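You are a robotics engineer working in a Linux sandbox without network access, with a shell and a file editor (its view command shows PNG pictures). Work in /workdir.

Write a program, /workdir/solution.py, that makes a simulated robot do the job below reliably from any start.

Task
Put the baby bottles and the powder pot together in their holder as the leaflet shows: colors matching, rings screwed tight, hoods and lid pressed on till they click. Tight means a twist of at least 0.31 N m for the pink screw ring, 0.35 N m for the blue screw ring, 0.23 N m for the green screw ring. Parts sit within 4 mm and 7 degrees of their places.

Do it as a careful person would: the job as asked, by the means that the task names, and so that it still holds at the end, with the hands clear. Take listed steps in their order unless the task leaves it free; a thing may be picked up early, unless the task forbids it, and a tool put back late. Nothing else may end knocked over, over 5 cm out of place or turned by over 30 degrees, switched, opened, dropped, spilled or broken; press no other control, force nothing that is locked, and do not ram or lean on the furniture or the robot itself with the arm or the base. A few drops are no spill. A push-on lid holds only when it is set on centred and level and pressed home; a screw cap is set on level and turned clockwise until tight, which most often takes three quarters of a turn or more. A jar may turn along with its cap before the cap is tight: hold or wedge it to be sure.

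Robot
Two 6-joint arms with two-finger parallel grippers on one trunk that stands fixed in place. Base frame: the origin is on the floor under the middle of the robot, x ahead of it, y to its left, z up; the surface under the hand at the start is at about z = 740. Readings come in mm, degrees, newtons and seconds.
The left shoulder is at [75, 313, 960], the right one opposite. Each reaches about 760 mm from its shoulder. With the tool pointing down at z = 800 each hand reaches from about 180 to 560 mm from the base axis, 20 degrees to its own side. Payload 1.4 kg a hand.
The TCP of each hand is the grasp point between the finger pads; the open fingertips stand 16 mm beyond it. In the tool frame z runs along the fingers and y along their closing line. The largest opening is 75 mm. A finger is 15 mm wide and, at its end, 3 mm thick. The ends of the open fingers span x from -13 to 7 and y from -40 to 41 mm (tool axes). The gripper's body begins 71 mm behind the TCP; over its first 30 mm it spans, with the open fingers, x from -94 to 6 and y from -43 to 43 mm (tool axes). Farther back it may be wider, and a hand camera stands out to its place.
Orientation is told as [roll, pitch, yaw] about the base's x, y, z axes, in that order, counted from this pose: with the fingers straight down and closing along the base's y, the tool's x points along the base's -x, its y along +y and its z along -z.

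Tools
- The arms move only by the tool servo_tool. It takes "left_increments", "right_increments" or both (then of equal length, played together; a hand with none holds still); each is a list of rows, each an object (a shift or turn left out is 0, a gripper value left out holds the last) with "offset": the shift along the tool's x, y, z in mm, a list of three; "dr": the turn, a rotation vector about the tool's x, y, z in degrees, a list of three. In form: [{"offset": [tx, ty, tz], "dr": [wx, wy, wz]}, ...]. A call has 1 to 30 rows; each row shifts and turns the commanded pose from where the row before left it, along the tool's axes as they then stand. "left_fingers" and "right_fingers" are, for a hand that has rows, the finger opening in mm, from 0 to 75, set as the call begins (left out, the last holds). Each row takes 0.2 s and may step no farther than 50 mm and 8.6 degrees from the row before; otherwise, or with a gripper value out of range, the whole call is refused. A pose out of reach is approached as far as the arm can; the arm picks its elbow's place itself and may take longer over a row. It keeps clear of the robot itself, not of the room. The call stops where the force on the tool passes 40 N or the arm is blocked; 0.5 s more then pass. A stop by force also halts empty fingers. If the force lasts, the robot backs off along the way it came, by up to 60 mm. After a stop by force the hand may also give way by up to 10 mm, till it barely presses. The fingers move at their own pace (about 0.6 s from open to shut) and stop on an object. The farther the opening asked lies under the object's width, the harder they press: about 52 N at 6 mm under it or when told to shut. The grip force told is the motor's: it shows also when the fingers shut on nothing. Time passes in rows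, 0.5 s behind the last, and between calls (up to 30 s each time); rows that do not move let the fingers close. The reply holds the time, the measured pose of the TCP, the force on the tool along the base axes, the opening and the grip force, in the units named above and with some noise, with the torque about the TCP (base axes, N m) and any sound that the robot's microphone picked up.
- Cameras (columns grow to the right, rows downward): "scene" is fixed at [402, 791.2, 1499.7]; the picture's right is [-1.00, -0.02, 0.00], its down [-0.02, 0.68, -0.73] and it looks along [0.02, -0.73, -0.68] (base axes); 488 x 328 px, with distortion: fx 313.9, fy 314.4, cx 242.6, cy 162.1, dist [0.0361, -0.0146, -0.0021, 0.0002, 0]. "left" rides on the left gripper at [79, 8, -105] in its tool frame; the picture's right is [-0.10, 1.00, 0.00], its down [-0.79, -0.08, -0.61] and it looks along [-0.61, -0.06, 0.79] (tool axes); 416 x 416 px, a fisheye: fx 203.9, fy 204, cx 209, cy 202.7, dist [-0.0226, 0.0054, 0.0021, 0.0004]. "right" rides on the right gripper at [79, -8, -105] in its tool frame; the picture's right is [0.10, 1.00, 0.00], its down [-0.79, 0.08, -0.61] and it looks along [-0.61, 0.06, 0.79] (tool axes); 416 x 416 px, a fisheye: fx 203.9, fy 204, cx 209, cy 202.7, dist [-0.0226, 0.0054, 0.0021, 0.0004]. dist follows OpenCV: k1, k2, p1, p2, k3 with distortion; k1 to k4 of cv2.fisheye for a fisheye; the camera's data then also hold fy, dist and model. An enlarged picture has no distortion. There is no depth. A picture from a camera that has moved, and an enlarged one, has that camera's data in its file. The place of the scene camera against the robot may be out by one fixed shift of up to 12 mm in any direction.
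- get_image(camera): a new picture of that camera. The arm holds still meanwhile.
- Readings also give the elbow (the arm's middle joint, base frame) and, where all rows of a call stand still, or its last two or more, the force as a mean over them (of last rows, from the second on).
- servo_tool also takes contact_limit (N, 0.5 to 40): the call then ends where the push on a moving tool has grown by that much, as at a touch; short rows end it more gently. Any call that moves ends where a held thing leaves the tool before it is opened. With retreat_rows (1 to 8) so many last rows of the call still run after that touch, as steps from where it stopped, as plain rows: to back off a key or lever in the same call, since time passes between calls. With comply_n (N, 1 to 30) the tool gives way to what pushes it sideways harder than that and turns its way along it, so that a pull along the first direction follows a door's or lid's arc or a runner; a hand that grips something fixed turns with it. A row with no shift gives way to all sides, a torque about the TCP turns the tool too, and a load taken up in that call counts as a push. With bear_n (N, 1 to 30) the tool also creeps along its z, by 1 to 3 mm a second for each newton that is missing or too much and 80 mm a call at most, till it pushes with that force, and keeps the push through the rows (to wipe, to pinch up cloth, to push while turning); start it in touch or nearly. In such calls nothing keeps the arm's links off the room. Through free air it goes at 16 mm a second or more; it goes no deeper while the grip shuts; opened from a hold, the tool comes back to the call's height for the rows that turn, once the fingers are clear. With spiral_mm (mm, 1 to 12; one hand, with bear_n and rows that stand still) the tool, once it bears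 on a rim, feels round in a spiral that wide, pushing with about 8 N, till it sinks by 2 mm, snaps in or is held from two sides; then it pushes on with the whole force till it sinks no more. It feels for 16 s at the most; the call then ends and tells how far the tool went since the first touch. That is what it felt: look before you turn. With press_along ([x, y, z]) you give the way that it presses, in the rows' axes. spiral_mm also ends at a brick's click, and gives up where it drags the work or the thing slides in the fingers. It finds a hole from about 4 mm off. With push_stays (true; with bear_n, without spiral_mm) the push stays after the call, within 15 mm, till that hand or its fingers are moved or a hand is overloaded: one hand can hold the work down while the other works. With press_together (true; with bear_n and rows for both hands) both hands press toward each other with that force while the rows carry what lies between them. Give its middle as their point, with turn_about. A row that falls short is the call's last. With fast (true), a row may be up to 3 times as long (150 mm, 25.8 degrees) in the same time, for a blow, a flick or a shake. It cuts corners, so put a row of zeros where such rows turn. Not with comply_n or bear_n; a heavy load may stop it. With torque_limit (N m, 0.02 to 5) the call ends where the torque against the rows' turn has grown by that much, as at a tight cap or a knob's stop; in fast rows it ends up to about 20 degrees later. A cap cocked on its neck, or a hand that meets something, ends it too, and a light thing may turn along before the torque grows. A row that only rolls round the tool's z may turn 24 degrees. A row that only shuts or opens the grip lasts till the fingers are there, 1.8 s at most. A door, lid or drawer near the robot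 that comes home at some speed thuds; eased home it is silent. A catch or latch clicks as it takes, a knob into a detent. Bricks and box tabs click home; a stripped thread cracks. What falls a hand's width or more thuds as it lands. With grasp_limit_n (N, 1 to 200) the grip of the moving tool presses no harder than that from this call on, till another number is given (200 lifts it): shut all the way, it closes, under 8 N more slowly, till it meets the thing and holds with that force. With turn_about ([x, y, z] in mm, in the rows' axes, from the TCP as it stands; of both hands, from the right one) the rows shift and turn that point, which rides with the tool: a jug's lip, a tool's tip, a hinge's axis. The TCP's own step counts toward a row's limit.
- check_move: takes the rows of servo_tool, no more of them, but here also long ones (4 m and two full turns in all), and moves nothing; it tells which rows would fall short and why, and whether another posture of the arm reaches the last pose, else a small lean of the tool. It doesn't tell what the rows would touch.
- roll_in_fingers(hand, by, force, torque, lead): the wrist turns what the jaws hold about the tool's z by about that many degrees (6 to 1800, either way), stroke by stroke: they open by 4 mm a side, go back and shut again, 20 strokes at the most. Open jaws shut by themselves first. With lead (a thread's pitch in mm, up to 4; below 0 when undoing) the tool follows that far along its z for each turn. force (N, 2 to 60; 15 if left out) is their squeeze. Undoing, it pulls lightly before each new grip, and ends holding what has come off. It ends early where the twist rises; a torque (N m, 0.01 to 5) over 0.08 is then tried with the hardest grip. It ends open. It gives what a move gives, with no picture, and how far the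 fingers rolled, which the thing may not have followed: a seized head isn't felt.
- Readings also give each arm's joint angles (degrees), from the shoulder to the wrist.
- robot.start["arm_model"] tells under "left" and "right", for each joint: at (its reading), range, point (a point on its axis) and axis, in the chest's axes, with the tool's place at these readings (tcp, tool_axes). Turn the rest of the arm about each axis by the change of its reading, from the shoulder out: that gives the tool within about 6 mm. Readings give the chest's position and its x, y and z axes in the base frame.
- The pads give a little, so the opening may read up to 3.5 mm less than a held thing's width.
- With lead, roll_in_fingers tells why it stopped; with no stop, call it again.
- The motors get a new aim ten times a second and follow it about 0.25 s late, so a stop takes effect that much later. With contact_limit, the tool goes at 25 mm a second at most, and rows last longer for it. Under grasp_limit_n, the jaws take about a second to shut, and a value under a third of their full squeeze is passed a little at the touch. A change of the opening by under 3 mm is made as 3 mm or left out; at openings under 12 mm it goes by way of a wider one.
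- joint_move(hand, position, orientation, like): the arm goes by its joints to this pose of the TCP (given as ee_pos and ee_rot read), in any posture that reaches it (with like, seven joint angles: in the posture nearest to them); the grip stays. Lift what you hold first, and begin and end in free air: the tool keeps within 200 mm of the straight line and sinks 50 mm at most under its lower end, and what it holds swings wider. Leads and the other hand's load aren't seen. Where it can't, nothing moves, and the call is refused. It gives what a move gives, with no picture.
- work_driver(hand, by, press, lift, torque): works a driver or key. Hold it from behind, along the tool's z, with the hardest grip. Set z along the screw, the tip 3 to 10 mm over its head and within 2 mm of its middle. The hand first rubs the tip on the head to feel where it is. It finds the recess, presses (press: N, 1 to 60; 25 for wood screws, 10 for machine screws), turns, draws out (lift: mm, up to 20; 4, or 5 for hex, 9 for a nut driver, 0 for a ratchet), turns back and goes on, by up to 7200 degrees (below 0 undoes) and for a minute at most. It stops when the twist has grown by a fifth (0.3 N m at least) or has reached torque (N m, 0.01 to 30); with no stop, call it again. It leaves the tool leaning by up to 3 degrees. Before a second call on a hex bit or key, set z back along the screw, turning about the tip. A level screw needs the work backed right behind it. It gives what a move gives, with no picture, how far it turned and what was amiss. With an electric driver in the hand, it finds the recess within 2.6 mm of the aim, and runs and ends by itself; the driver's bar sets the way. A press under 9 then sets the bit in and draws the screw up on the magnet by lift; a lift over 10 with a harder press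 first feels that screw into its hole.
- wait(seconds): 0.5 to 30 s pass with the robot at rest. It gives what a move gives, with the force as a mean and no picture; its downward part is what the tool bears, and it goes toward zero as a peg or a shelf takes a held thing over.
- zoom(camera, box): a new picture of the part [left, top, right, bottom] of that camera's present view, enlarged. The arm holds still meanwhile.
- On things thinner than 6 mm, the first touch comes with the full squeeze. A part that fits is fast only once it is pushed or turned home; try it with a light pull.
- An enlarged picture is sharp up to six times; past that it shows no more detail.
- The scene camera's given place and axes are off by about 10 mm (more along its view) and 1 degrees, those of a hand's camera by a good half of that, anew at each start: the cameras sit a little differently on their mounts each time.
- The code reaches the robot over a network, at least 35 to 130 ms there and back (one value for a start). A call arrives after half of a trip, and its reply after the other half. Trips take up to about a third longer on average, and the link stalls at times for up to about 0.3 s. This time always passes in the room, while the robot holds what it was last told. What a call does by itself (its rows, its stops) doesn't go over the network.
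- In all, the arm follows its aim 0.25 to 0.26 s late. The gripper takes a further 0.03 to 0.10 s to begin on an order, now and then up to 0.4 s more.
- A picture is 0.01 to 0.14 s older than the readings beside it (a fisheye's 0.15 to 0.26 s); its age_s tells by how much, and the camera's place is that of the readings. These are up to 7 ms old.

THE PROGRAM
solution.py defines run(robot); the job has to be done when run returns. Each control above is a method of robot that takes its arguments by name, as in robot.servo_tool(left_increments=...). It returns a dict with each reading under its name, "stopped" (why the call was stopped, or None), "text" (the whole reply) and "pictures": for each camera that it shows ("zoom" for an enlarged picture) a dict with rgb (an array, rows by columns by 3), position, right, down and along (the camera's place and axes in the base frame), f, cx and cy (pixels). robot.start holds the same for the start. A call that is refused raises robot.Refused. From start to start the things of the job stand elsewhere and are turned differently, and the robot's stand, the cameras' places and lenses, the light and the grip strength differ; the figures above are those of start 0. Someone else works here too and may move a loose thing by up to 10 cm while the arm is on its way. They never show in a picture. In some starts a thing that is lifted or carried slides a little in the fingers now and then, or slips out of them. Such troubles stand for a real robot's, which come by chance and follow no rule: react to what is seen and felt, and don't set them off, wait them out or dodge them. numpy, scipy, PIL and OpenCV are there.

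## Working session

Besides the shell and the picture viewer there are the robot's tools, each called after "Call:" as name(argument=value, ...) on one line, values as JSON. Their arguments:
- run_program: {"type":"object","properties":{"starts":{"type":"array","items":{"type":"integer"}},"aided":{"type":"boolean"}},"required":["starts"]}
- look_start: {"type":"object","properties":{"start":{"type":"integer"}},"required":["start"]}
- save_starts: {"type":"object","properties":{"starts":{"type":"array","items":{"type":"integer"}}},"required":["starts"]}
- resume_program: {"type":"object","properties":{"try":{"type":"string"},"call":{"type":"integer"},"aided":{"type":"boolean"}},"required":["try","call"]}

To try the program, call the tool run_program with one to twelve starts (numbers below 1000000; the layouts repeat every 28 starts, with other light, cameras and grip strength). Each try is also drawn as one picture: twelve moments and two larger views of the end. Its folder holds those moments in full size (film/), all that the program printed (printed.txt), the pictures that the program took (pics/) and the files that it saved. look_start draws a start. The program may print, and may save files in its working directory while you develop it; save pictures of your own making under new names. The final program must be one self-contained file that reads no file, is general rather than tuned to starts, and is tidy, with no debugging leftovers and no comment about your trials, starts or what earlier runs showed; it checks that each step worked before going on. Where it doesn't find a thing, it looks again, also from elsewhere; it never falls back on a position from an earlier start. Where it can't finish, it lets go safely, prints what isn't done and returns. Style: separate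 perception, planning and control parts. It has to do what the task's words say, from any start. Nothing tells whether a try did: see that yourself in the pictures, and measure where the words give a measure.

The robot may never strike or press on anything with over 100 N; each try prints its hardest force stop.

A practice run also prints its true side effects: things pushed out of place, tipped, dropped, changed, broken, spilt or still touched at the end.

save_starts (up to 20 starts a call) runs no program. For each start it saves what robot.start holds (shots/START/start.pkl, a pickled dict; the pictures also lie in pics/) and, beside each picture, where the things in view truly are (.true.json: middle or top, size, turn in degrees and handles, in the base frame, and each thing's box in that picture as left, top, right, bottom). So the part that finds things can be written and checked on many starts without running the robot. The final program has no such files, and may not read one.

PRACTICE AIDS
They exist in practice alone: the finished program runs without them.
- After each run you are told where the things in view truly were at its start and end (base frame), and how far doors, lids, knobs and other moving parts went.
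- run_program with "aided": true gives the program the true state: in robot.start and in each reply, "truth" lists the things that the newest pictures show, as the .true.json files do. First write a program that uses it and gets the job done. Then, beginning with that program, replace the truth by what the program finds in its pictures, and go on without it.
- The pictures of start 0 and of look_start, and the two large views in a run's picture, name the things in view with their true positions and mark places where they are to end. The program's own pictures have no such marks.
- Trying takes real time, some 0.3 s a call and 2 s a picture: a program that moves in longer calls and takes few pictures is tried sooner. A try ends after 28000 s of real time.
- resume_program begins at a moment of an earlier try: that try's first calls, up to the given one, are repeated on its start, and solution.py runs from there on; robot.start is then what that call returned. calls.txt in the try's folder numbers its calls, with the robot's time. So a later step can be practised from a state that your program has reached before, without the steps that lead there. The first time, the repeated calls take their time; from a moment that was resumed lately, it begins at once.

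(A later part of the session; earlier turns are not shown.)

```bash
cd /workdir; sed -n 108,200p src/g_closeup.py; grep -n "class Picture" -A75 src/c_vision.py; ls dev exp | tr '\n' ' '
```

```text
    best = fit_tilted(picture, part, others, 9.0, (6, 6, 4), (3, 3, 0))
    for angle in range(0, 360, 60):
        if best[1] < enough:
            guess = part.at(shifted(turned(part.pose, turn(22 * direction(angle)), part.foot), 6 * Z))
            found, score = fit_tilted(picture, guess, others, 14.0, (10, 10, 5), (9, 9, 0))
            best = max(best, (found, score - 0.08), key=lambda option: option[1])
    return best


def rim_search(picture, parts, middle):
    """The motion that best lays the parts' rims on their colours, within a hand's width of where they were."""
    cell = 4.0
    line, radii = cell * np.arange(-70, 71), cell * np.hypot(*np.indices((21, 21)) - 10)
    moves = np.array(box(line[42:-42], line[42:-42], np.arange(-60.0, 61.0, 3.0)))
    scores = 0.0
    for part in parts:
        (radius, height), offset = RIMS[part.kind], part.foot - middle
        pixels = picture.pixels(middle + np.reshape(box(line, line, [offset[2] + height]), (len(line), -1, 3)))
        rim = (np.abs(radii - radius) < 2.6).astype(np.float32)
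        match = cv2.filter2D(sample(picture.paint(part), pixels) * picture.lens.covers(pixels), -1, rim / rim.sum())
        places = moves + length(flat(offset)) * direction(heading(offset) + moves[:, 2])
        cells = np.round(places[:, :2] / cell).astype(int) + 70
        scores = scores + match[cells[:, 0], cells[:, 1]]
    move = moves[scores.argmax()]
    return shifted(turned(pose(), about(2, move[2]), middle), flat(move))


def follow_holder(picture, fixed, others):
    """Moves the wells and what is in them to where the picture shows them."""
    middle = np.mean([part.foot for part in fixed if part.kind == "well"], 0)

    def fitted(motion):
        fit = fit_parts(picture, [part.at(motion @ part.pose) for part in fixed], 9.0, (15, 15, 2), (0, 0, 4), others)
        return fit.quality, level_part(fit.motion @ motion, middle)

    shown = sum(outline(picture, part, others + [p for p in fixed if p is not part]).share
                for part in fixed if length(part.foot - picture.eye) < 430 and picture.sees(part.centre, -20))
    if shown > 1.5:
        best = fitted(pose())
        if best[0] < 0.45:
            quality, motion = fitted(rim_search(picture, fixed, middle))
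            best = (quality, motion) if quality > best[0] + 0.08 else best
        if best[0] > 0.3:
            shift_all(fixed, best[1])


def follow_part(picture, part, others):
    """Moves a loose part to where the picture shows it."""
    if (length(part.centre - picture.eye) > 430 or not picture.sees(part.centre, 15)
            or outline(picture, part, others).share < 0.7):
        return
    best = judge(picture, part, 8.0, others, 2.0)
    if best.score < 0.45:
        near = [s for s in detect(picture, [(part.kind, part.colour)], others, True)
                if length(s.part.centre - part.centre) < 150 and s.score > max(0.55, best.score + 0.2)]
        best = max([best] + near, key=lambda sighting: sighting.score)
    found = best.part
    gap, sight = found.skin[:, 2].min() - TABLE, found.centre - picture.eye
    vague = length(sight) > 230 and part.kind != "vent"   # its size in the picture hardly tells its distance
    place = shifted(found.pose, -gap / sight[2] * sight) if vague and 4 < gap < 25 else grounded(found)
    seen = part.at(place)
    if best.score > 0.55 and length(seen.centre - part.centre) > 5 and not misread(picture.q, seen, part):
        part.pose = place


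def review(picture, parts, carried):
    """Brings the places of the parts that are not carried up to date with a wide picture."""
    fixed = [part for part in parts if not part.loose and part not in carried]
    if fixed:
        follow_holder(picture, fixed, [p for p in parts if p not in fixed])
    for part in parts:
        if part.loose and part not in carried:
            follow_part(picture, part, [p for p in parts if p is not part])
70:class Picture:
71-    """A hand camera's picture with its lens, its colour maps and the arm's state when it was taken."""
72-
73-    def __init__(self, data, arm):
74-        self.lens, self.model, self.q, self.slack = Lens(data), arm.model, arm.q, arm.slack
75-        self.rgb = cv2.GaussianBlur(data["rgb"].astype(np.float32), (0, 0), 0.7)
76-        self.opening, self.gripper = arm.opening, gripper_blocks(arm.opening)
77-        self.maps, self.shows_faint = {}, False
78-        self.locate()
79-
80-    def locate(self):
81-        self.tool = self.model.tool(self.q, self.slack)
82-        self.camera = self.tool @ self.model.mount
83-        self.eye = self.camera[:3, 3]
84-
85-    def pixel_size(self, point):
86-        return length(point - self.eye) / self.lens.focal[0]
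87-
88-    def pixels(self, points):
89-        return self.lens.project(apply(inverse(self.camera), points))
90-
91-    def rays(self, pixels):
92-        return self.lens.rays(pixels) @ self.camera[:3, :3].T
93-
94-    def on_level(self, pixels, z):
95-        rays = self.rays(pixels)
96-        return self.eye + rays * ((z - self.eye[2]) / np.minimum(rays[..., 2:], -1e-3))
97-
98-    def paint(self, part):
99-        return self.colour(part.colour, part.shape.vivid)
100-
101-    def painted(self, shape):
102-        return shape.painted | shape.faint if self.shows_faint else shape.painted
103-
104-    def colour(self, name, vivid=1.0):
105-        """How much each pixel looks like the colour, from 0 to 1."""
106-        if (name, vivid) not in self.maps:
107-            chroma = log_chroma(self.rgb) - self.model.tint + WOOD_TINT
108-            strength, light = length(chroma), self.rgb.max(-1)
109-            if name == "wood":
110-                match = ramp(length(chroma - WOOD_TINT), 0.15, 0.08)
111-            elif name == "cream":
112-                match = ramp(length(chroma - 0.45 * WOOD_TINT), 0.16, 0.08) * ramp(light, 55, 75)
113-            elif name == "grey":
114-                match = ramp(strength, 0.4, 0.25)
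115-            else:
116-                hue, spread, low, high = COLOURS[name]
117-                match = ramp(np.abs(wrap(heading(chroma) - hue)), 1.4 * spread, 0.7 * spread)
118-                match *= ramp(strength / vivid - low, -0.09, 0.09) * ramp(strength - high, 0.09, -0.09)
119-                match *= ramp(light, 25, 45)
120-            self.maps[name, vivid] = match.astype(np.float32)
121-        return self.maps[name, vivid]
122-
123-    def hidden(self, points, others=()):
124-        """Which points lie behind the gripper or behind one of the given parts."""
125-        return occluded(self.eye, points, [(b, self.tool) for b in self.gripper] + [(p.shape, p.pose) for p in others])
126-
127-    def grid(self, step):
128-        columns, rows = (np.arange(step / 2 - 0.5, size, step) for size in self.lens.size)
129-        return np.stack(np.meshgrid(columns, rows), -1)
130-
131-    def open_view(self, parts=()):
132-        """A mask of the pixels that show neither the gripper nor one of the parts."""
133-        pixels = self.grid(4)
134-        blocked = self.hidden(self.eye + 900.0 * self.rays(pixels.reshape(-1, 2))).reshape(pixels.shape[:2])
135-        blocked = ndimage.binary_dilation(blocked | ~self.lens.covers(pixels)).astype(np.uint8)
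136-        blocked = cv2.resize(blocked, self.rgb.shape[1::-1], interpolation=cv2.INTER_NEAREST)
137-        for part in parts:
138-            if self.sees(part.centre, -30):
139-                hull = cv2.convexHull(np.round(self.pixels(part.skin)).astype(np.int32))
140-                cv2.fillConvexPoly(blocked, hull, 1)
141-                cv2.polylines(blocked, [hull], True, 1, int(8 / self.pixel_size(part.centre)) + 1)
142-        return blocked == 0
143-
144-    def sees(self, point, margin=3.0):
145-        return (point - self.eye) @ self.camera[:3, 2] > 10 and self.lens.covers(self.pixels(point), margin)
dev: b.py b40.py b41.py b42.py b43.py b44.py band.py bb.py bias.py build.sh c1.py cal2.pkl cal20.pkl cal8.pkl calb2.pkl calb20.pkl calb8.pkl cc.py cm.py col.py dc.py dr.py e1.py e2.py e3.py e4.py e5.py e6.py e60.py e61.py e62.py e7.py e8.py e90.py e91.py e92.py e93.py e94.py e95.py e96.py e97.py e98.py e_1.py ed.py far_060_start82.pkl far_060_start84.pkl far_060_start85.pkl far_060_start90.pkl far_060_start92.pkl far_060_start99.pkl far_061_start101.pkl far_061_start102.pkl far_061_start114.pkl far_061_start93.pkl far_061_start94.pkl far_061_start97.pkl far_061_start98.pkl far_066_start103.pkl far_066_start105.pkl far_066_start107.pkl far_066_start108.pkl far_066_start109.pkl far_066_start111.pkl far_068_start115.pkl far_068_start116.pkl far_068_start117.pkl far_068_start119.pkl far_068_start124.pkl far_068_start132.pkl far_068_start156.pkl far_072_start123.pkl far_072_start151.pkl far_072_start179.pkl far_072_start207.pkl far_072_start67.pkl far_072_start95.pkl far_079_start319.pkl far_080_start235.pkl far_080_start319.pkl fh.py fh_new.py fing.py flex.py fm.py fr.py frp.py g1.pkl g1.py g2.py g3.py gate.py gate2.py gate3.py gv.py hf.py hf2.py hs.py hue.pkl hue.py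 hv.py jj.py k.py kin0.py l1.py l2.py l3.py lam.py lay.py lg.sh lib.py lj.py lk.py m1.py miss.py mm.py mont.py mt.py mt2.py mt3.py near.py o1.txt o2.txt o3.txt o4.txt p1.out p1.pkl p1.py p10.py p11.py p11a.txt p11b.txt p12.py p12a.txt p12b.txt p13.py p1a.pkl p1b.pkl p1c.pkl p1d.pkl p1e.pkl p2.py p3.py p4.py p5.py p6.pkl p6.py p7.out p7.pkl p7.py p8.py p9.py pl.py pm.py pnp.py pr2.py prof.py q1.py q10.py q2.py q3.py q4.py q5.py q6.py q7.py q8.py q9.py r1.py r2.py r3.py r4.py r5.py r6.py rect.py reg.py reg2.py reg3.py rel.py rel2.py repnp.py rm.py rm2.py room0.pkl room1.pkl room10.pkl room11.pkl room12.pkl room13.pkl room14.pkl room15.pkl room16.pkl room17.pkl room18.pkl room19.pkl room2.pkl room20.pkl room21.pkl room22.pkl room23.pkl room24.pkl room25.pkl room26.pkl room27.pkl room3.pkl room4.pkl room5.pkl room6.pkl room7.pkl room8.pkl room9.pkl roomview.py s1.py s2.py s3.py s4.py s5.py slips.py sq.py ss.py stand.py stat.py stock0.pkl stock1.pkl stock10.pkl stock11.pkl stock12.pkl stock13.pkl stock14.pkl stock15.pkl stock16.pkl stock17.pkl stock18.pkl stock19.pkl stock2.pkl stock20.pkl stock21.pkl stock22.pkl stock23.pkl stock24.pkl stock25.pkl stock26.pkl stock27.pkl stock3.pkl stock4.pkl stock5.pkl stock6.pkl stock7.pkl stock8.pkl stock9.pkl sv.py t1.py t10.py t11.py t12.py t13.py t14.py t15.py t16.py t17.py t18.py t19.py t2.py t20.py t21.py t22.py t23.py t24.py t3.py t4.py t5.py t6.py t7.py t8.py t9.py tg.py tg2.py tilt.py tl.py top.py tw.py tw.sh u1.py u2.py u3.py u4.py u5.py v.py vents.pkl why.py ww.py  exp: common.py e1.py e2.py e3.py e4.py e5.py e6.py fr.py p1.py p2.py p3.py p4.py z_drop.py z_fall.py z_fall2.py z_far.py z_far2.py z_lim.py z_log.py z_reach.py z_teat.py z_teat2.py zcheck.py zk.py zq.py zring.py zstrip.py zt.py zz.py 
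```

```bash
cd /workdir; cat dev/lib.py | head -80; cat exp/z_log.py; ls -t dev/*.py | head -12; grep -n "class ArmModel" -A70 src/d_calibration.py; grep -n "class Arm:" -A50 src/i_control.py
```

```text
import glob,pickle,sys,json,time,os
for f in sorted(glob.glob('/workdir/src/[a-y]_*.py')): exec(compile(open(f).read(),f,'exec'))
np.set_printoptions(precision=2,suppress=True,linewidth=200)
from mont import mont
from PIL import Image
campose=camera_pose
def truth_parts(T):
    out=[]
    for t in T:
        n=t['name']; p=np.array(t['centre']); col=n.split()[0]; p0=np.array([p[0],p[1],t['foot_top_z'][0]])
        if 'holder' in n:
            for i,c in enumerate(WELL_ORDER): out.append(('well',c,pose(p0+direction(t['yaw'])*(i-1.5)*WELL_PITCH+PLATE*Z)))
        elif 'baby' in n: out.append(('bottle',col,pose(p0)))
        elif 'ring' in n: out.append(('ring',col,pose(p0)))
        elif 'hood' in n: out.append(('hood',col,pose(p0)))
        elif 'teat' in n: out.append(('teat','amber',pose(p0)))
        elif 'lid' in n: out.append(('lid','yellow',pose(p0)))
        elif 'pot' in n: out.append(('pot','cream',pose(p0)))
    return out
def draw(pic,parts,k=2,img=None,others=(),txt=None):
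    im=cv2.resize(np.clip(pic.rgb,0,255).astype(np.uint8),None,fx=k,fy=k,interpolation=cv2.INTER_CUBIC) if img is None else img
    for i,part in enumerate(parts):
        if not pic.sees(part.centre,-40): continue
        e=outline(pic,part,[p for p in others if p is not part])
        for p,c in zip(e.pixels,e.coloured):
            x,y=(p+.5)*k-.5; cv2.circle(im,(int(round(x*8)),int(round(y*8))),5,(255,0,0) if c else (0,255,255),-1,cv2.LINE_AA,3)
        if len(e.pixels) and txt: cv2.putText(im,txt[i],tuple((e.pixels.min(0)*k).astype(int)),0,0.4,(255,255,0))
    return im
def things(s):
    seen={}
    for c in ('scene','left','right'):
        for t in json.load(open(f'/workdir/shots/{s%28}/pics/000_{c}.true.json'))['things']:
            seen[(t['name'],tuple(t['centre']))]=t
    return list(seen.values())
class FakeArm: pass
def load_survey(s,run=None,cal=False):
    run=run or [r for r in ('011','023','024') if glob.glob(f'/workdir/runs/{r}_start{s}/log.pkl')][0]
    L=pickle.load(open(f'/workdir/runs/{run}_start{s}/log.pkl','rb')); pics=[]; arms={}
    for h in SIDE:
        l=[x for x in L if x['h']==h]; st=l[0]
        nominal=inverse(forward(h,st['q']))@camera_pose(st['pic'])
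        old=pickle.load(open(f'/workdir/dev/stock{s}.pkl','rb'))[0][h]
        a=FakeArm(); a.model=ArmModel(h,old[1]); a.nominal=nominal
        if cal: a.model.errors=old[0].copy()
        arms[h]=a
        for x in l:
            if x['tag']=='survey' or x['tag']=='start':
                a.q,a.slack,a.opening=x['q'],x['slack'],x['w']; pics.append(Picture(x['pic'],a))
    for a in arms.values(): a.model.tint=wood_tint([p for p in pics if p.model is a.model])
    return arms,pics
def truth_list(s):
    out=[(k,c,apply(p,SHAPES[k].centre)) for k,c,p in truth_parts(things(s))]
    for t in things(s):
        if 'vent' in t['name']: out.append(('vent','teal',np.array(t['centre'],float)))
    return out
def old_parts(s): return [Part(*p) for p in pickle.load(open(f'/workdir/dev/stock{s}.pkl','rb'))[1]]
def gauge(parts,s):
    """similarity-free offset field: returns function truth->model"""
    A=[];B=[]
    for p in parts:
        for k,c,x in truth_list(s):
            if (k,c)==(p.kind,p.colour) and k in('ring','hood','well','bottle','pot') and length(x-p.centre)<40: A.append(x[:2]);B.append(p.centre[:2])
    A,B=np.array(A),np.array(B); a,b=A.mean(0),B.mean(0); u,_,v=np.linalg.svd((B-b).T@(A-a)); R=np.eye(3); R[:2,:2]=u@v
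    return pose(np.r_[b,0]-R@np.r_[a,0],R)
def looks(run):
    f=open((glob.glob(f"/workdir/runs/{run}/looks.pkl")+glob.glob(f"/workdir/runs/{run}*/looks.pkl"))[0],'rb'); out=[]
    while True:
        try: out.append(pickle.load(f))
        except EOFError: return out
def mk_model(d):
    m=ArmModel.__new__(ArmModel); m.__dict__.update(d); return m
def mk_parts(L):
    P=[Part(*p[:3]) for p in L]
    for p,l in zip(P,L): p.well=None if l[3] is None else P[l[3]]
    return P
def revive(x):
    a=FakeArm(); a.model=mk_model(x['model']); a.q,a.slack,a.opening=x['q'],x['slack'],x['w']
    d=dict(x['data']); d['rgb']=cv2.imdecode(d['rgb'],1); return Picture(d,a),mk_parts(x['parts'])
def state(run,call):
    folder=glob.glob(f'/workdir/runs/{run}*')[0]; st=pickle.load(open(f'{folder}/state_{call}.pkl','rb'))


# ---------------------------------------------------------------- development log
import pickle, time as _time, functools, traceback, os, copy
np.set_printoptions(precision=1, suppress=True, linewidth=220)
_LOG = open('log.txt', 'w'); _PICS = open('looks.pkl', 'wb'); _S = dict(calls=0, job=None, depth=0, pics=0, truth=None)
def log(*a):
    j = _S['job']; t = j.body.reply['time'] if j else 0
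    print('%6.1f #%d' % (t, _S['calls']), '  ' * _S['depth'], *a, file=_LOG, flush=True)
def _lean(T): return int(round(np.degrees(np.arcsin(-T[2, 0]))))
def _fmt(v):
    if isinstance(v, Part): return '%s@%s/%.0f' % (v.name, v.centre.round(1), angle_between(v.axis, Z))
    if isinstance(v, Arm): return v.hand[0].upper()
    if isinstance(v, Carry): return 'Carry(%s %s%s lean %d -> %s %s lean %d cost %.1f)' % (v.hand, _fmt(v.part), '' if v.handling is HANDLING[v.part.kind] else ' SPARE', _lean(v.part.frame @ v.grasp), 'seat' if v.goal.well else 'rest', v.goal.centre.round(), _lean(v.end), v.cost)
    if isinstance(v, np.ndarray) and v.shape == (4, 4): return 'T%s yaw %d lean %d' % (v[:3, 3].round(1), heading(-v[:3, 0]), _lean(v))
    if isinstance(v, np.ndarray): return str(v.round(1)) if v.size < 7 else 'arr%s' % (v.shape,)
    if isinstance(v, (tuple, list)): return '(' + ', '.join(_fmt(x) for x in v[:5]) + ')'
    if isinstance(v, float): return '%.2f' % v
    if isinstance(v, Picture): return 'pic%d' % getattr(v, 'number', -1)
    if isinstance(v, Fit): return 'Fit q%.2f s%.2f' % (v.quality, v.share)
    if isinstance(v, Sighting): return 'Sight %.2f %s' % (v.score, _fmt(v.part))
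    return str(v)[:60]
def _wrap(cls, name, after=None):
    f = getattr(cls, name)
    @functools.wraps(f)
    def g(self, *a, **k):
        log(name, *[_fmt(x) for x in a]); _S['depth'] += 1
        try: r = f(self, *a, **k)
        except Mishap as e: log('MISHAP', e); raise
        finally: _S['depth'] -= 1
        extra = after(self, *a) if after else ''
        if r is not None or extra: log(' ', name, '->', _fmt(r), extra or '')
        return r
    setattr(cls, name, g)
def _true(point, n=1):
    T = _S['truth'] or []
    T = sorted(T, key=lambda t: length(np.array(t['centre']) - point))[:n]
    return ' '.join('[%s %s yaw %s tilt %s z%s]' % (t['name'], t['centre'], t['yaw'], t['tilt'], t['foot_top_z']) for t in T)
_call = Body.call
_JL = open('joints.txt', 'w')
def _logged_call(self, control, ways=None, **k):
    r = _call(self, control, ways, **k); _S['calls'] += 1
    if r.get('truth'): _S['truth'] = r['truth']
    if control == 'servo_tool':
        special = {x: (v if isinstance(v, bool) else np.round(v, 2)) for x, v in k.items() if not x.endswith(('increments','along'))}
        for h in SIDE:
            if h + '_increments' in k and (r['stopped'] or r.get('heard') or set(special) - {'left_fingers', 'right_fingers'}):
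                a = self.arms[h]
                log('.', h[0], len(k[h + '_increments']), ' '.join('%s=%s' % x for x in special.items()), _fmt(a.tool), 'F', r.get(h + '_mean force', r[h + '_ft_force']), 'M', r[h + '_ft_torque'], 'w', a.opening, 'gf', r[h + '_grasp_force'], r.get('heard') or '', (r['stopped'] or '')[:70],
                    {x: v for x, v in r.items() if not x.startswith(('left', 'right', 'chest', 'stop')) and x not in ('stopped', 'text', 'time', 'truth', 'pictures', 'heard')} or '')
    return r
Body.call = _logged_call
_pinit = Picture.__init__
def _logged_picture(self, data, arm):
    _pinit(self, data, arm); j = _S['job']; self.number = _S['pics']; _S['pics'] += 1
    d = dict(data); d['rgb'] = cv2.imencode('.png', data['rgb'])[1]
    parts = [(p.kind, p.colour, p.pose, j.parts.index(p.well) if p.well else None) for p in j.parts] if j else []
    pickle.dump(dict(n=self.number, data=d, hand=arm.hand, q=arm.q, slack=arm.slack, w=arm.opening, model=dict(arm.model.__dict__), parts=parts, truth=_S['truth'], held=j.parts.index(j.hold.part) if j and j.hold else None), _PICS); _PICS.flush()
Picture.__init__ = _logged_picture
def _wrapf(name, show):
    f = globals()[name]
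    def g(*a, **k):
        r = f(*a, **k); s = show(r, *a)
        if s: log('~', name, s)
        return r
    globals()[name] = g
_wrapf('fit_tilted', lambda r, pic, part, *a: '%s %s d%s score %.2f %s' % (_fmt(pic), _fmt(r[0]), (r[0].centre - part.centre).round(1), r[1], _true(r[0].centre)))
_wrapf('overlap', lambda r, pic, part, *a: part.well is not None and not pic.lens.fisheye and _S['job'].hold is not None and '%s %.2f' % (part.kind, r))
_wrapf('judge', lambda r, pic, part, *a: not pic.lens.fisheye and '%s %s d%s %s' % (_fmt(pic), _fmt(r), (r.part.centre - part.centre).round(1), _true(r.part.centre)))
_wrapf('fit_parts', lambda r, pic, parts, *a: not pic.lens.fisheye and (len(parts) > 1 or parts[0].kind == 'well' or np.array_equal(a[1], (10, 10, 2.0)) or np.array_equal(a[1], (4, 4, 2.0))) and _S['job'] and _S['job'].planner and '%s %s %s d%s' % (_fmt(pic), [p.kind for p in parts], _fmt(r), (apply(r.motion, parts[-1].centre) - parts[-1].centre).round(1)))
_review = review
def review(picture, parts, carried):
    before = [p.centre for p in parts]; _review(picture, parts, carried)
    moved = ['%s %s' % (p.name, (p.centre - b).round()) for p, b in zip(parts, before) if length(p.centre - b) > 9]
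    if moved: log('~ review', _fmt(picture), 'moved', moved)
for _n in ('take_stock', 'look_round', 'take', 'relay', 'seat', 'sight_seat', 'press', 'tighten', 'screw_down', 'steady', 'twist', 'press_home', 'let_go', 'lower_on', 'inspect', 'put_away', 'put_aside', 'put_down_here'):
    _wrap(Job, _n)
_wrap(Job, 'look_at_held', lambda j, arm: 'inside %s axis %s' % (j.hold.inside[:3, 3].round(1), (100 * j.hold.inside[:3, 2]).round()))
_lo = Job.is_down
def _lower(self, arm, seat):
    r = _lo(self, arm, seat); log('  is_down', r); log('  lowered', ((arm.tool @ self.hold.inside)[:3, 3] - seat).round(1)); return r
Job.is_down = _lower
_so = Job.slide_on
def _slide_on(self, arm, seat):
    def tr():
        T = self.body.call('get_image', camera=arm.hand).get('truth') if AIDED else None
        if not T: return ''
        c = (arm.tool @ self.hold.inside)[:3, 3]; near = lambda k: min([t for t in T if k in t['name']], key=lambda t: length(flat(np.array(t['centre']) - c)), default=None)
        t, v = near('teat'), near('vent')
        ax = unit(flat(arm.tool[:3, 0])); R = np.array([ax, np.cross(Z, ax)])
        return '?' if t is None or v is None else 'd%s tilt %d/%d z%d' % ((R @ (np.array(t['centre']) - v['centre'])).round().astype(int), t['tilt'], v['tilt'], t['foot_top_z'][0])
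    w = arm.opening; a = tr(); log('before', a); z = (arm.tool @ self.hold.inside)[2, 3] - seat[2] + 7; r = _so(self, arm, seat); log('SLIDE', r, 'z %.1f %.1f' % (z, (arm.tool @ self.hold.inside)[2, 3] - seat[2] + 7), 'lean', _lean(arm.tool), 'q3 %.0f' % arm.q[2], 'w', w, arm.opening, 'gf', arm.reading('grasp_force'), '|', a, '|', tr()); return r
Job.slide_on = _slide_on
_ror = Job.rest_on_rim
def _rest_on_rim(arm, place, depth):
    z0 = arm.tool[2, 3]; r = _ror(arm, place, depth); log('REST asked %.1f went %.1f datum %+.1f F' % (depth, z0 - arm.tool[2, 3], (r - place)[2, 3]), arm.reading('ft_force'), 'foot z %.1f' % r[2, 3]); return r
Job.rest_on_rim = staticmethod(_rest_on_rim)
_ls = Job.look_at_seat
def _look_at_seat(self, arm, well, seat):
    n = _S['pics']; r = _ls(self, arm, well, seat); log('GATE pic%d' % n, self.hold.part.kind, 'prior', seat.round(2).tolist(), 'd', (r - seat).round(1)); return r
Job.look_at_seat = _look_at_seat
_ex = Body.exert
def _exert(self, efforts):
    r = _ex(self, efforts)
    for h, e in efforts.items():
        a = self.arms[h]; log('. push', h[0], '%.0f' % length(e[1]), _fmt(a.tool), 'F', a.reading('ft_force'), 'w', a.opening, self.reply.get('heard') or '', r or '')
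    return r
Body.exert = _exert
_ds = Job.descend
def _descend(self, arm, tool, height):
    c = _S['calls']
    try: _ds(self, arm, tool, height)
    finally: log('DESC', (arm.tool - tool)[:3, 3].round(1), 'q3 %.0f' % arm.q[2], 'droop', arm.droop.round(1), 'calls', _S['calls'] - c, 'grace', self.planner.grace)
Job.descend = _descend
_mv = Body.move
def _move(self, routes, *a, **k):
    r = _mv(self, routes, *a, **k)
    if r == FELL_SHORT: log('SHORT', {h: (self.arms[h].q - routes[h][-1]).round(1) for h in routes}, {h: self.arms[h].q for h in routes})
    return r
Body.move = _move
_centre = Arm.centre
def _logged_centre(self, point, target, within, *more):
    a = (target - apply(self.tool, point)).round(1); c = _S['calls']; _centre(self, point, target, within, *more)
    log('centre', a, '->', (target - apply(self.tool, point)).round(1), _S['calls'] - c)
Arm.centre = _logged_centre
_step = Job.step
def _logged_step(self):
    state = {k: v for k, v in self.__dict__.items() if k not in ('body', 'arms')}
    arms = {h: {k: v for k, v in a.__dict__.items() if k != 'body'} for h, a in self.arms.items()}
    def plain(o):
        return o
    if not os.path.exists('room.pkl'): pickle.dump(self.planner.room.__dict__, open('room.pkl', 'wb'))
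    P = self.parts
    pickle.dump(dict(parts=[(p.kind, p.colour, p.pose, P.index(p.well) if p.well else None, p in self.fast, self.hops[p]) for p in P], front=self.planner.front,
                     failures=dict(self.failures), surveys=self.surveys, unsure=self.unsure, holder_set=self.holder_set,
                     arms={h: dict(model=dict(a.model.__dict__), lens=dict(a.lens.__dict__), q=a.q, slack=a.slack, droop=a.droop, trail=a.trail) for h, a in self.arms.items()}),
                open('state_%d.pkl' % _S['calls'], 'wb'))
    log('=== step, cpu %.0f' % _time.process_time())
    if STOP_AT and STOP_AT(self): return False
    return _step(self)
Job.step = _logged_step
STOP_AT = lambda job: sum(job.failures.values()) > 7; RESUME = None; AIDED = True
def _resumed(robot, folder, call):
    st = pickle.load(open(f'{folder}/state_{call}.pkl', 'rb')); first = robot.start
    start = pickle.load(open('/workdir/shots/0/start.pkl', 'rb'))
    robot.start = dict(robot.wait(seconds=0.5), pictures=start['pictures']); job = Job(robot); _S['calls'] = call + 1
    for h, a in job.arms.items():
        d = st['arms'][h]; a.model.__dict__.update(d['model']); a.lens.__dict__.update(d['lens']); a.slack, a.droop, a.trail = d['slack'], d['droop'], d['trail']
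    job.parts[:] = [Part(*p[:3]) for p in st['parts']]
    for p, (_, _, _, w, fast, hops) in zip(job.parts, st['parts']):
        p.well = None if w is None else job.parts[w]; job.hops[p] = hops
        if fast: job.fast.add(p)
    room = Room.__new__(Room); room.__dict__ = pickle.load(open(f'{folder}/room.pkl', 'rb'))
    job.planner = Planner({h: a.model for h, a in job.arms.items()}, room, job.parts); job.planner.front = st['front']
    job.surveys, job.unsure, job.holder_set = st['surveys'], st['unsure'], st['holder_set']
    job.take_stock = lambda: None
    return job
def run(robot):
    job = _resumed(robot, *RESUME) if RESUME else Job(robot); _S['job'] = job
    try: job.assemble()
    except Mishap as mishap: print(f"Stopping: {mishap}")
    except Exception: traceback.print_exc(file=_LOG); _LOG.flush(); print(traceback.format_exc()[-900:])
    job.report(); print('time %.0f calls %d cpu %.0f' % (job.body.reply['time'], _S['calls'], _time.process_time()))
import sys as _sys, builtins as _b
def print(*a, **k):
    e = _sys.exc_info()[1]
    if e is not None and not isinstance(e, Mishap) and 'file' not in k: _b.print('UNEXPECTED', traceback.format_exc()[-1500:], file=_LOG, flush=True); _b.print('UNEXPECTED', end=' ')
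    _b.print(*a, **k)

_play = Body.play
def _logged_play(self, steps, ways=None, **o):
    before = {h: (self.arms[h].q.copy(), self.arms[h].aim if self.arms[h].command is not None else np.full(6, np.nan), self.arms[h].slack.copy()) for h in steps}
    r = _play(self, steps, ways, **o); who = _sys._getframe(1).f_code.co_name
    for h in steps:
        a = self.arms[h]; aim = a.aim if a.command is not None else np.full(6, np.nan)
        _b.print(_S['calls'], h, who, len(steps[h]), int(a.effort is IDLE), *np.round(np.r_[before[h][0], before[h][1], before[h][2], a.q, aim, a.way, a.droop, a.trail], 3), file=_JL, flush=True)
    return r
Body.play = _logged_play
_relax = Arm.relax
def _logged_relax(self):
    if self.curbed: log('CURBED', self.hand, self.q, 'effort' if self.effort is not IDLE else '')
    _relax(self)
Arm.relax = _logged_relax
dev/u5.py
dev/u4.py
dev/e98.py
dev/u3.py
dev/e97.py
dev/u2.py
dev/e96.py
dev/u1.py
dev/e95.py
dev/e94.py
dev/e93.py
dev/r2.py
65:class ArmModel:
66-    """Turns joint readings into the tool's true pose and back; it also knows its camera's mount and tint.
67-
68-    The errors are, in turn: joint offsets, joint sag per N m, a shift of the TCP, the base's lean, the tool's shift
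69-    and lean. The TCP's shift comes about in the joints, none of which adds more than MOST_SHIFT degrees to it.
70-    """
71-    MOST_SHIFT = 8.6
72-    USUAL = np.array([-0.2, 0, 0.3, 0, 0, 0, 0, 0.04, 0, 0.32, 0.2, 0,
73-                      1, 0, -2.3, -0.1, -0.65, 0, -0.5, 0.35, -1, 0, -0.3, 0])
74-    SPREAD = np.array([0.5, 0.5, 0.6, 3.5, 2.2, 3.5, 0.01, 0.02, 0.04, 0.15, 0.25, 0.01,
75-                       3, 2.5, 2.5, 0.2, 0.4, 0.01, 0.6, 0.6, 1.2, 0.3, 0.2, 0.2])
76-    PLAY = np.array([0.16, 0.045, 0.025, 0.05, 0.06, 0.06])
77-
78-    def __init__(self, hand, mount):
79-        self.hand, self.mount, self.tint = hand, mount, WOOD_TINT
80-        self.terms, self.errors = np.zeros_like(self.USUAL), self.USUAL
81-
82-    def adjust(self, terms):
83-        """Sets the errors in units of their spread. The wrist's offsets turn the tool but hardly shift its TCP."""
84-        self.terms, self.errors = terms.copy(), self.USUAL + self.SPREAD * terms
85-        pitch, swing, roll = self.errors[3:6]
86-        self.errors[12:15] += [4.0 * pitch, SIDE[self.hand] * (0.7 * roll - 1.2 * swing), -0.6 * pitch]
87-
88-    def joint_error(self, q, slack):
89-        q = np.clip(q, JOINT_MIN, JOINT_MAX)
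90-        shift = np.linalg.inv(jacobian(self.hand, q))[..., :3] @ self.errors[12:15]
91-        shift /= np.maximum(np.abs(shift).max(-1, keepdims=True) / self.MOST_SHIFT, 1.0)
92-        return self.errors[:6] + self.errors[6:12] * gravity_load(self.hand, q) + shift - self.PLAY * slack
93-
94-    def ends(self):
95-        base = turned(pose(), turn(self.errors[15:18]), arm_base(self.hand))
96-        return base, pose(self.errors[18:21], turn(self.errors[21:24]))
97-
98-    def tool(self, q, slack=0.0):
99-        base, tip = self.ends()
100-        return base @ forward(self.hand, q + self.joint_error(q, slack)) @ tip
101-
102-    def joints(self, tool):
103-        base, tip = self.ends()
104-        true = inverse_kinematics(self.hand, inverse(base) @ tool @ inverse(tip))
105-        q, near = true - self.errors[:6], joint_room(true) > -20
106-        for _ in range(4):
107-            q[near] = true[near] - self.joint_error(q[near], 0.0)
108-        return q
109-
110-    def nearest(self, tool, most=8):
111-        """Joint angles for tool poses; at the end of its reach the tool leans outward by a few degrees at most."""
112-        q, tcp = self.joints(tool), tool[..., :3, 3]
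113-        sideways = np.cross(unit(flat(tcp - arm_base(self.hand))), Z)
114-        for lean in range(1, int(most) + 1):
115-            short = (joint_room(q) < 1) | ~(q[..., 2] > 21)
116-            if not short.any():
117-                break
118-            leaning = self.joints(turned(tool, turn(lean * sideways), tcp))
119-            q = np.where((short & (joint_room(leaning) > joint_room(q)))[..., None], leaning, q)
120-        return q
36:class Arm:
37-    """One arm with its readings. Its joints trail their aims by friction, droop, and give under the tool's effort.
38-
39-    All three are made up for here. An effort is a point in tool axes, a force exerted there, and a torque.
40-    """
41-
42-    def __init__(self, body, hand):
43-        self.body, self.hand = body, hand
44-        picture = body.reply["pictures"][hand]
45-        self.lens = Lens(picture)
46-        self.model = ArmModel(hand, inverse(read_pose(body.reply, hand)) @ camera_pose(picture))
47-        self.q, self.command = read_joints(body.reply, hand), None
48-        self.slack, self.way, self.droop = np.zeros((3, 6))
49-        self.effort, self.curbed = IDLE, False
50-        self.trail = np.array([0.25, 0.7, 0.4, 0.55, 0.45, 0.5])
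51-
52-    @property
53-    def tool(self):
54-        return self.model.tool(self.q, self.slack)
55-
56-    @property
57-    def opening(self):
58-        return self.reading("gripper_width")
59-
60-    @property
61-    def aim(self):
62-        """The joint angles that the motors are now told to hold."""
63-        q = inverse_kinematics(self.hand, self.command)
64-        return np.where(np.isnan(q), self.q, q)
65-
66-    def reading(self, name):
67-        return self.body.reply[f"{self.hand}_{name}"]
68-
69-    def torques(self, q):
70-        return joint_torques(self.hand, q, *self.effort)
71-
72-    def note(self, way):
73-        q = read_joints(self.body.reply, self.hand) - FLEX * self.torques(self.q)
74-        self.slack = np.where(way != 0, way, np.clip(self.slack + (q - self.q) / 0.3, -1, 1))
75-        self.q = q
76-
77-    def lag(self, most):
78-        """How much more than expected the joints that have last moved lag behind their aims.
79-
80-        That tells nothing under an effort, or with the elbow nearly straight.
81-        """
82-        surprise = np.clip(self.aim - self.q - self.droop - self.trail * self.way, -most, most)
83-        return surprise * (self.way != 0) * (self.effort is IDLE and self.aim[2] > 22)
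84-
85-    def learn(self):
86-        surprise = self.lag(0.8)
```

```bash
cd /workdir; sed -n 146,300p src/c_vision.py; grep -n "class Part" -A70 src/b_models.py
```

```text
@dataclass
class Outline:
    """Edge points of a part as a picture should show them."""
    points: np.ndarray
    pixels: np.ndarray
    normals: np.ndarray
    coloured: np.ndarray
    share: float


@dataclass
class Fit:
    """The motion that lays parts on a picture, how well their edges then agree, how much of them shows and how
    unlikely the motion was."""
    motion: np.ndarray
    quality: float = 0.0
    share: float = 0.0
    surprise: float = 0.0


def outline(picture, part, others=()):
    """The visible edges; the normal of a colour edge points away from the colour."""
    shape, local = part.shape, np.linalg.inv(part.pose)
    eye = apply(local, picture.eye)
    points, tangents = shape.edges(eye, max(2.5 * picture.pixel_size(part.centre), 1.6))
    world = apply(part.pose, points)
    pixels = picture.pixels(world)
    normals = unit(picture.pixels(apply(part.pose, points + 0.1 * tangents)) - pixels)[:, ::-1] * [1, -1]
    sight = points - eye
    reach, _ = shape.hit(eye, sight * (1 - 1.0 / length(sight))[:, None])
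    paint, face = [], []
    for sign in (-1, 1):
        t, segment = shape.hit(eye, picture.rays(pixels + 1.6 * sign * normals) @ local[:3, :3].T)
        paint.append(np.isfinite(t) & picture.painted(shape)[segment])
        face.append(np.where(np.isfinite(t), segment, -1))
    normals[paint[1] & ~paint[0]] *= -1
    own = (reach > 1) & (face[0] != face[1])
    shown = own & picture.lens.covers(pixels)
    shown[shown] = ~picture.hidden(world[shown], others)
    return Outline(world[shown], pixels[shown], normals[shown], (paint[0] != paint[1])[shown],
                   shown.sum() / max(own.sum(), 1))


def best_shift(picture, edges, reach):
    """The shift in the picture that best lays the colour edges of (part, outline) pairs on the colours' borders."""
    step = max(1.0, reach / 14)
    line = np.arange(-reach, reach + 0.01, step)
    shifts = np.stack(np.meshgrid(line, line), -1).reshape(-1, 1, 2)
    pick = slice(None, None, sum(edge.coloured.sum() for _, edge in edges) // 100 + 1)
    scores = []
    for part, edge in edges:
        if edge.coloured.any():
            pixels, gap = edge.pixels[edge.coloured][pick], max(1.5, step) * edge.normals[edge.coloured][pick]
            match = picture.paint(part)
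            scores.append(sample(match, shifts + pixels - gap) - sample(match, shifts + pixels + gap))
    return shifts[np.argmax(np.hstack(scores).mean(1) - 0.05 * length(shifts[:, 0]) / reach), 0]


def find_edges(picture, part, edge, reach):
    """For each model point: how far along its normal the picture's edge lies, and how clear it is."""
    offsets = np.arange(-np.ceil(reach) - 2.5, np.ceil(reach) + 2.6, 0.5)
    line = edge.pixels[:, None] + offsets[:, None] * edge.normals[:, None]
    rgb, match = sample(picture.rgb, line), sample(picture.paint(part), line)
    change = length(rgb[:, 6:-4] - rgb[:, 4:-6]) / (rgb.mean((1, 2))[:, None] + 15)
    border = np.clip(match[:, :-10] - match[:, 10:], 0, 1)
    offsets = offsets[5:-5]
    gate = np.where(edge.coloured[:, None], 0.15 + border, 1.0)
    score = np.sqrt(change) * gate * np.exp(-0.5 * (offsets / (1.2 * reach)) ** 2)
    score[:, 1:-1] *= (change[:, 1:-1] >= change[:, :-2]) & (change[:, 1:-1] >= change[:, 2:])
    best = score[:, 1:-1].argmax(1) + 1
    rows = np.arange(len(best))
    before, peak, after = (change[rows, best + k] for k in (-1, 0, 1))
    fine = np.clip(0.5 * (before - after) / np.minimum(before - 2 * peak + after, -1e-6), -1, 1)
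    clear = ramp(peak, 0.015, 0.06) * (score[rows, best] > 0)
    trust = np.where(edge.coloured, 0.2 + 0.8 * ramp(border[rows, best], 0, 0.5), 0.5)
    return offsets[best] + 0.5 * fine, clear * trust


def fit_edges(picture, parts, search, spread, tilt=0.0, others=(), axes=np.eye(3), pivot=None):
    """Fits parts, as one rigid body, to the picture's edges, from a guess that is off by up to search mm.

    spread and tilt tell how far the body may shift along each of the axes and turn about them, at the pivot.
    """
    doubts = (np.maximum(np.broadcast_to(v, 3), 1e-3) for v in (spread, tilt))
    prior = block_diag(*(axes @ np.diag(doubt ** -2.0) @ axes.T for doubt in doubts))
    pivot = np.mean([part.centre for part in parts], 0) if pivot is None else pivot
    pixel = picture.pixel_size(pivot)
    state = np.zeros(6)

    def motion():
        return shifted(turned(pose(), turn(state[3:]), pivot), state[:3])

    def visible_edges():
        now = [part.at(motion() @ part.pose) for part in parts]
        edges = [(part, outline(picture, part, [*others, *(p for p in now if p is not part)])) for part in now]
        return [(part, edge) for part, edge in edges if len(edge.points)]

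    edges = visible_edges()
    if search > 2.5 * pixel and sum(edge.coloured.sum() for _, edge in edges) >= 8:
        wanted = picture.rays(picture.pixels(pivot) + best_shift(picture, edges, search / pixel))
        across = (np.eye(3) - np.outer(wanted, wanted)) / 0.05
        state[:3] = np.linalg.solve(across + prior[:3, :3], across @ (picture.eye - pivot))
    for reach in np.geomspace(max(3.0, min(search, 3.5) / pixel), 2.0, 5):
        edges = visible_edges()
        if sum(len(edge.points) for _, edge in edges) < 12:
            return Fit(pose())
        found = [find_edges(picture, part, edge, reach) for part, edge in edges]
        offset, clear = (np.concatenate(column) for column in zip(*found))
        points, pixels, normals, coloured = (np.concatenate([getattr(edge, key) for _, edge in edges])
                                             for key in ("points", "pixels", "normals", "coloured"))
        slope = np.stack([np.sum((picture.pixels(points + 0.1 * a) - pixels) * normals, 1) / 0.1
                          for a in np.eye(3)], 1)
        slope, step = np.c_[slope, np.radians(1.0) * np.cross(points - pivot - state[:3], slope)], np.zeros(6)
        for width in (reach, 0.6 * reach, 0.4 * reach, 0.4 * reach):
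            miss = offset - slope @ step
            weight = clear / (1 + (miss / width) ** 2) ** 2 * min(1.0, 60 / len(clear)) / 0.5 ** 2
            normal = slope.T @ (weight[:, None] * slope)
            step = np.linalg.solve(normal + prior, slope.T @ (weight * offset) - prior @ state)
        state += step
    close = np.abs(offset - slope @ step) < max(0.8, 0.4 / pixel)
    judged = coloured if coloured.sum() >= 8 else np.ones(len(close), bool)
    quality = float(np.mean((clear * close)[judged]))
    return Fit(motion(), quality, max(edge.share for _, edge in edges), state @ prior @ state)


def fit_parts(picture, parts, *settings):
    """Fits the parts' edges. From close by, faint faces may or may not show their colour; the better reading counts."""
    either, options = any(part.shape.faint.any() and picture.pixel_size(part.centre) < 1.0 for part in parts), []
    for picture.shows_faint in (False, True)[:1 + either]:
        options.append((fit_edges(picture, parts, *settings), picture.shows_faint))
    fit, picture.shows_faint = max(options, key=lambda option: option[0].quality - 0.015 * option[0].surprise)
    return fit


def overlap(picture, part, others=()):
    """How well the colour fills the part's painted faces, and only those, from 0 to 1."""
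    shape, local = part.shape, np.linalg.inv(part.pose)
    corners = picture.pixels(apply(part.pose, box([-shape.radius, shape.radius], [-shape.radius, shape.radius],
                                                  [0, shape.height])))
    lines = np.linspace(corners.min(0) - 2, corners.max(0) + 2, 40 if shape.height > 90 else 26)
    pixels = np.stack(np.meshgrid(*lines.T), -1).reshape(-1, 2)
    rays = picture.rays(pixels)
    t, segment = shape.hit(apply(local, picture.eye), rays @ local[:3, :3].T)
    on = np.isfinite(t)
    points = picture.eye + rays * np.where(on, t - 0.5, length(part.centre - picture.eye) + 60)[:, None]
    shown = picture.lens.covers(pixels) & ~picture.hidden(points, others)
    painted = on & picture.painted(shape)[segment]
    if (painted & shown).sum() < 6:
        return 0.0
    match = sample(picture.paint(part), pixels[:, None])[:, 0] * shown
    stray = match[~painted] * np.where(on[~painted], 0.3, 1.0)
    return float(match[painted].sum() / ((painted & shown).sum() + stray.sum()))
154:class Part:
155-    """A thing of the set. Its pose's z runs along its axis; well is the one that it sits in, once it does."""
156-    kind: str
157-    colour: str
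158-    pose: np.ndarray
159-    well: "Part" = None
160-
161-    @property
162-    def shape(self):
163-        return SHAPES[self.kind]
164-
165-    @property
166-    def foot(self):
167-        return self.pose[:3, 3]
168-
169-    @property
170-    def centre(self):
171-        return apply(self.pose, self.shape.centre)
172-
173-    @property
174-    def axis(self):
175-        return self.pose[:3, 2]
176-
177-    @property
178-    def skin(self):
179-        return apply(self.pose, self.shape.skin)
180-
181-    @property
182-    def name(self):
183-        return f"{self.colour} {self.kind}"
184-
185-    @property
186-    def loose(self):
187-        return self.kind != "well" and self.well is None
188-
189-    @property
190-    def frame(self):
191-        """The pose with its y level, and upright if it nearly is. A well keeps its x along the holder."""
192-        if self.axis[2] > 0.97:
193-            return pose(self.centre - self.shape.centre, about(2, heading(self.pose[:3, 0]) * (self.kind == "well")))
194-        return pose(self.foot, about(2, heading(self.axis)) @ about(1, angle_between(self.axis, Z)))
195-
196-    def at(self, place, fixed=False):
197-        """A copy at another pose; a fixed one doesn't count as loose."""
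198-        return Part(self.kind, self.colour, place, self.well or (self if fixed else None))
199-
200-    def seated(self, well):
201-        return Part(self.kind, self.colour, pose(well.foot + SEATS[self.kind] * Z), well)
202-
203-
204-class Block:
205-    """A convex body, given by its corners."""
206-
207-    def __init__(self, corners):
208-        self.middle = np.mean(corners, 0)
209-        self.span = length(corners - self.middle).max()
210-        self.planes = np.unique(ConvexHull(corners).equations.round(6), axis=0)
211-
212-    def hit(self, eye, rays):
213-        toward = rays @ self.planes[:, :3].T
214-        t = -(self.planes[:, :3] @ eye + self.planes[:, 3]) / np.where(np.abs(toward) < 1e-9, 1e-9, toward)
215-        enter, leave = np.where(toward < 0, t, -np.inf).max(1), np.where(toward >= 0, t, np.inf).min(1)
216-        return np.where((enter < leave) & (enter > 0), enter, np.inf), np.zeros(len(rays), int)
217-
218-
219-# One finger in tool axes, with y counted outward from its pad. The edges are those that its camera sees.
220-FINGER_EDGES = ([(-45.3, 1.9, -30), (-35.1, 1.2, -19), (-25, 0.5, -8), (-17.8, 0, 0), (-13.4, 0, 5), (-7.9, 0, 12)],
221-                [(7.5, 0.5, 13), (7.5, 2, 13)],
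222-                [(7.5, 2.5, 11), (7.7, 3.5, 4), (7.4, 5, -3), (7.4, 6.7, -13), (8.3, 12, -28), (8.2, 18.3, -43)])
223-FINGER_PIECES = (box([-8, 8], [-0.3, 3], [14]) + box([-30, 8], [-0.3, 7.2], [-13]),
224-                 box([-30, 8], [0, 7.2], [-13]) + box([-96, 9], [1, 28], [-58, -72]) + box([-96], [1, 12], [-46]))
```

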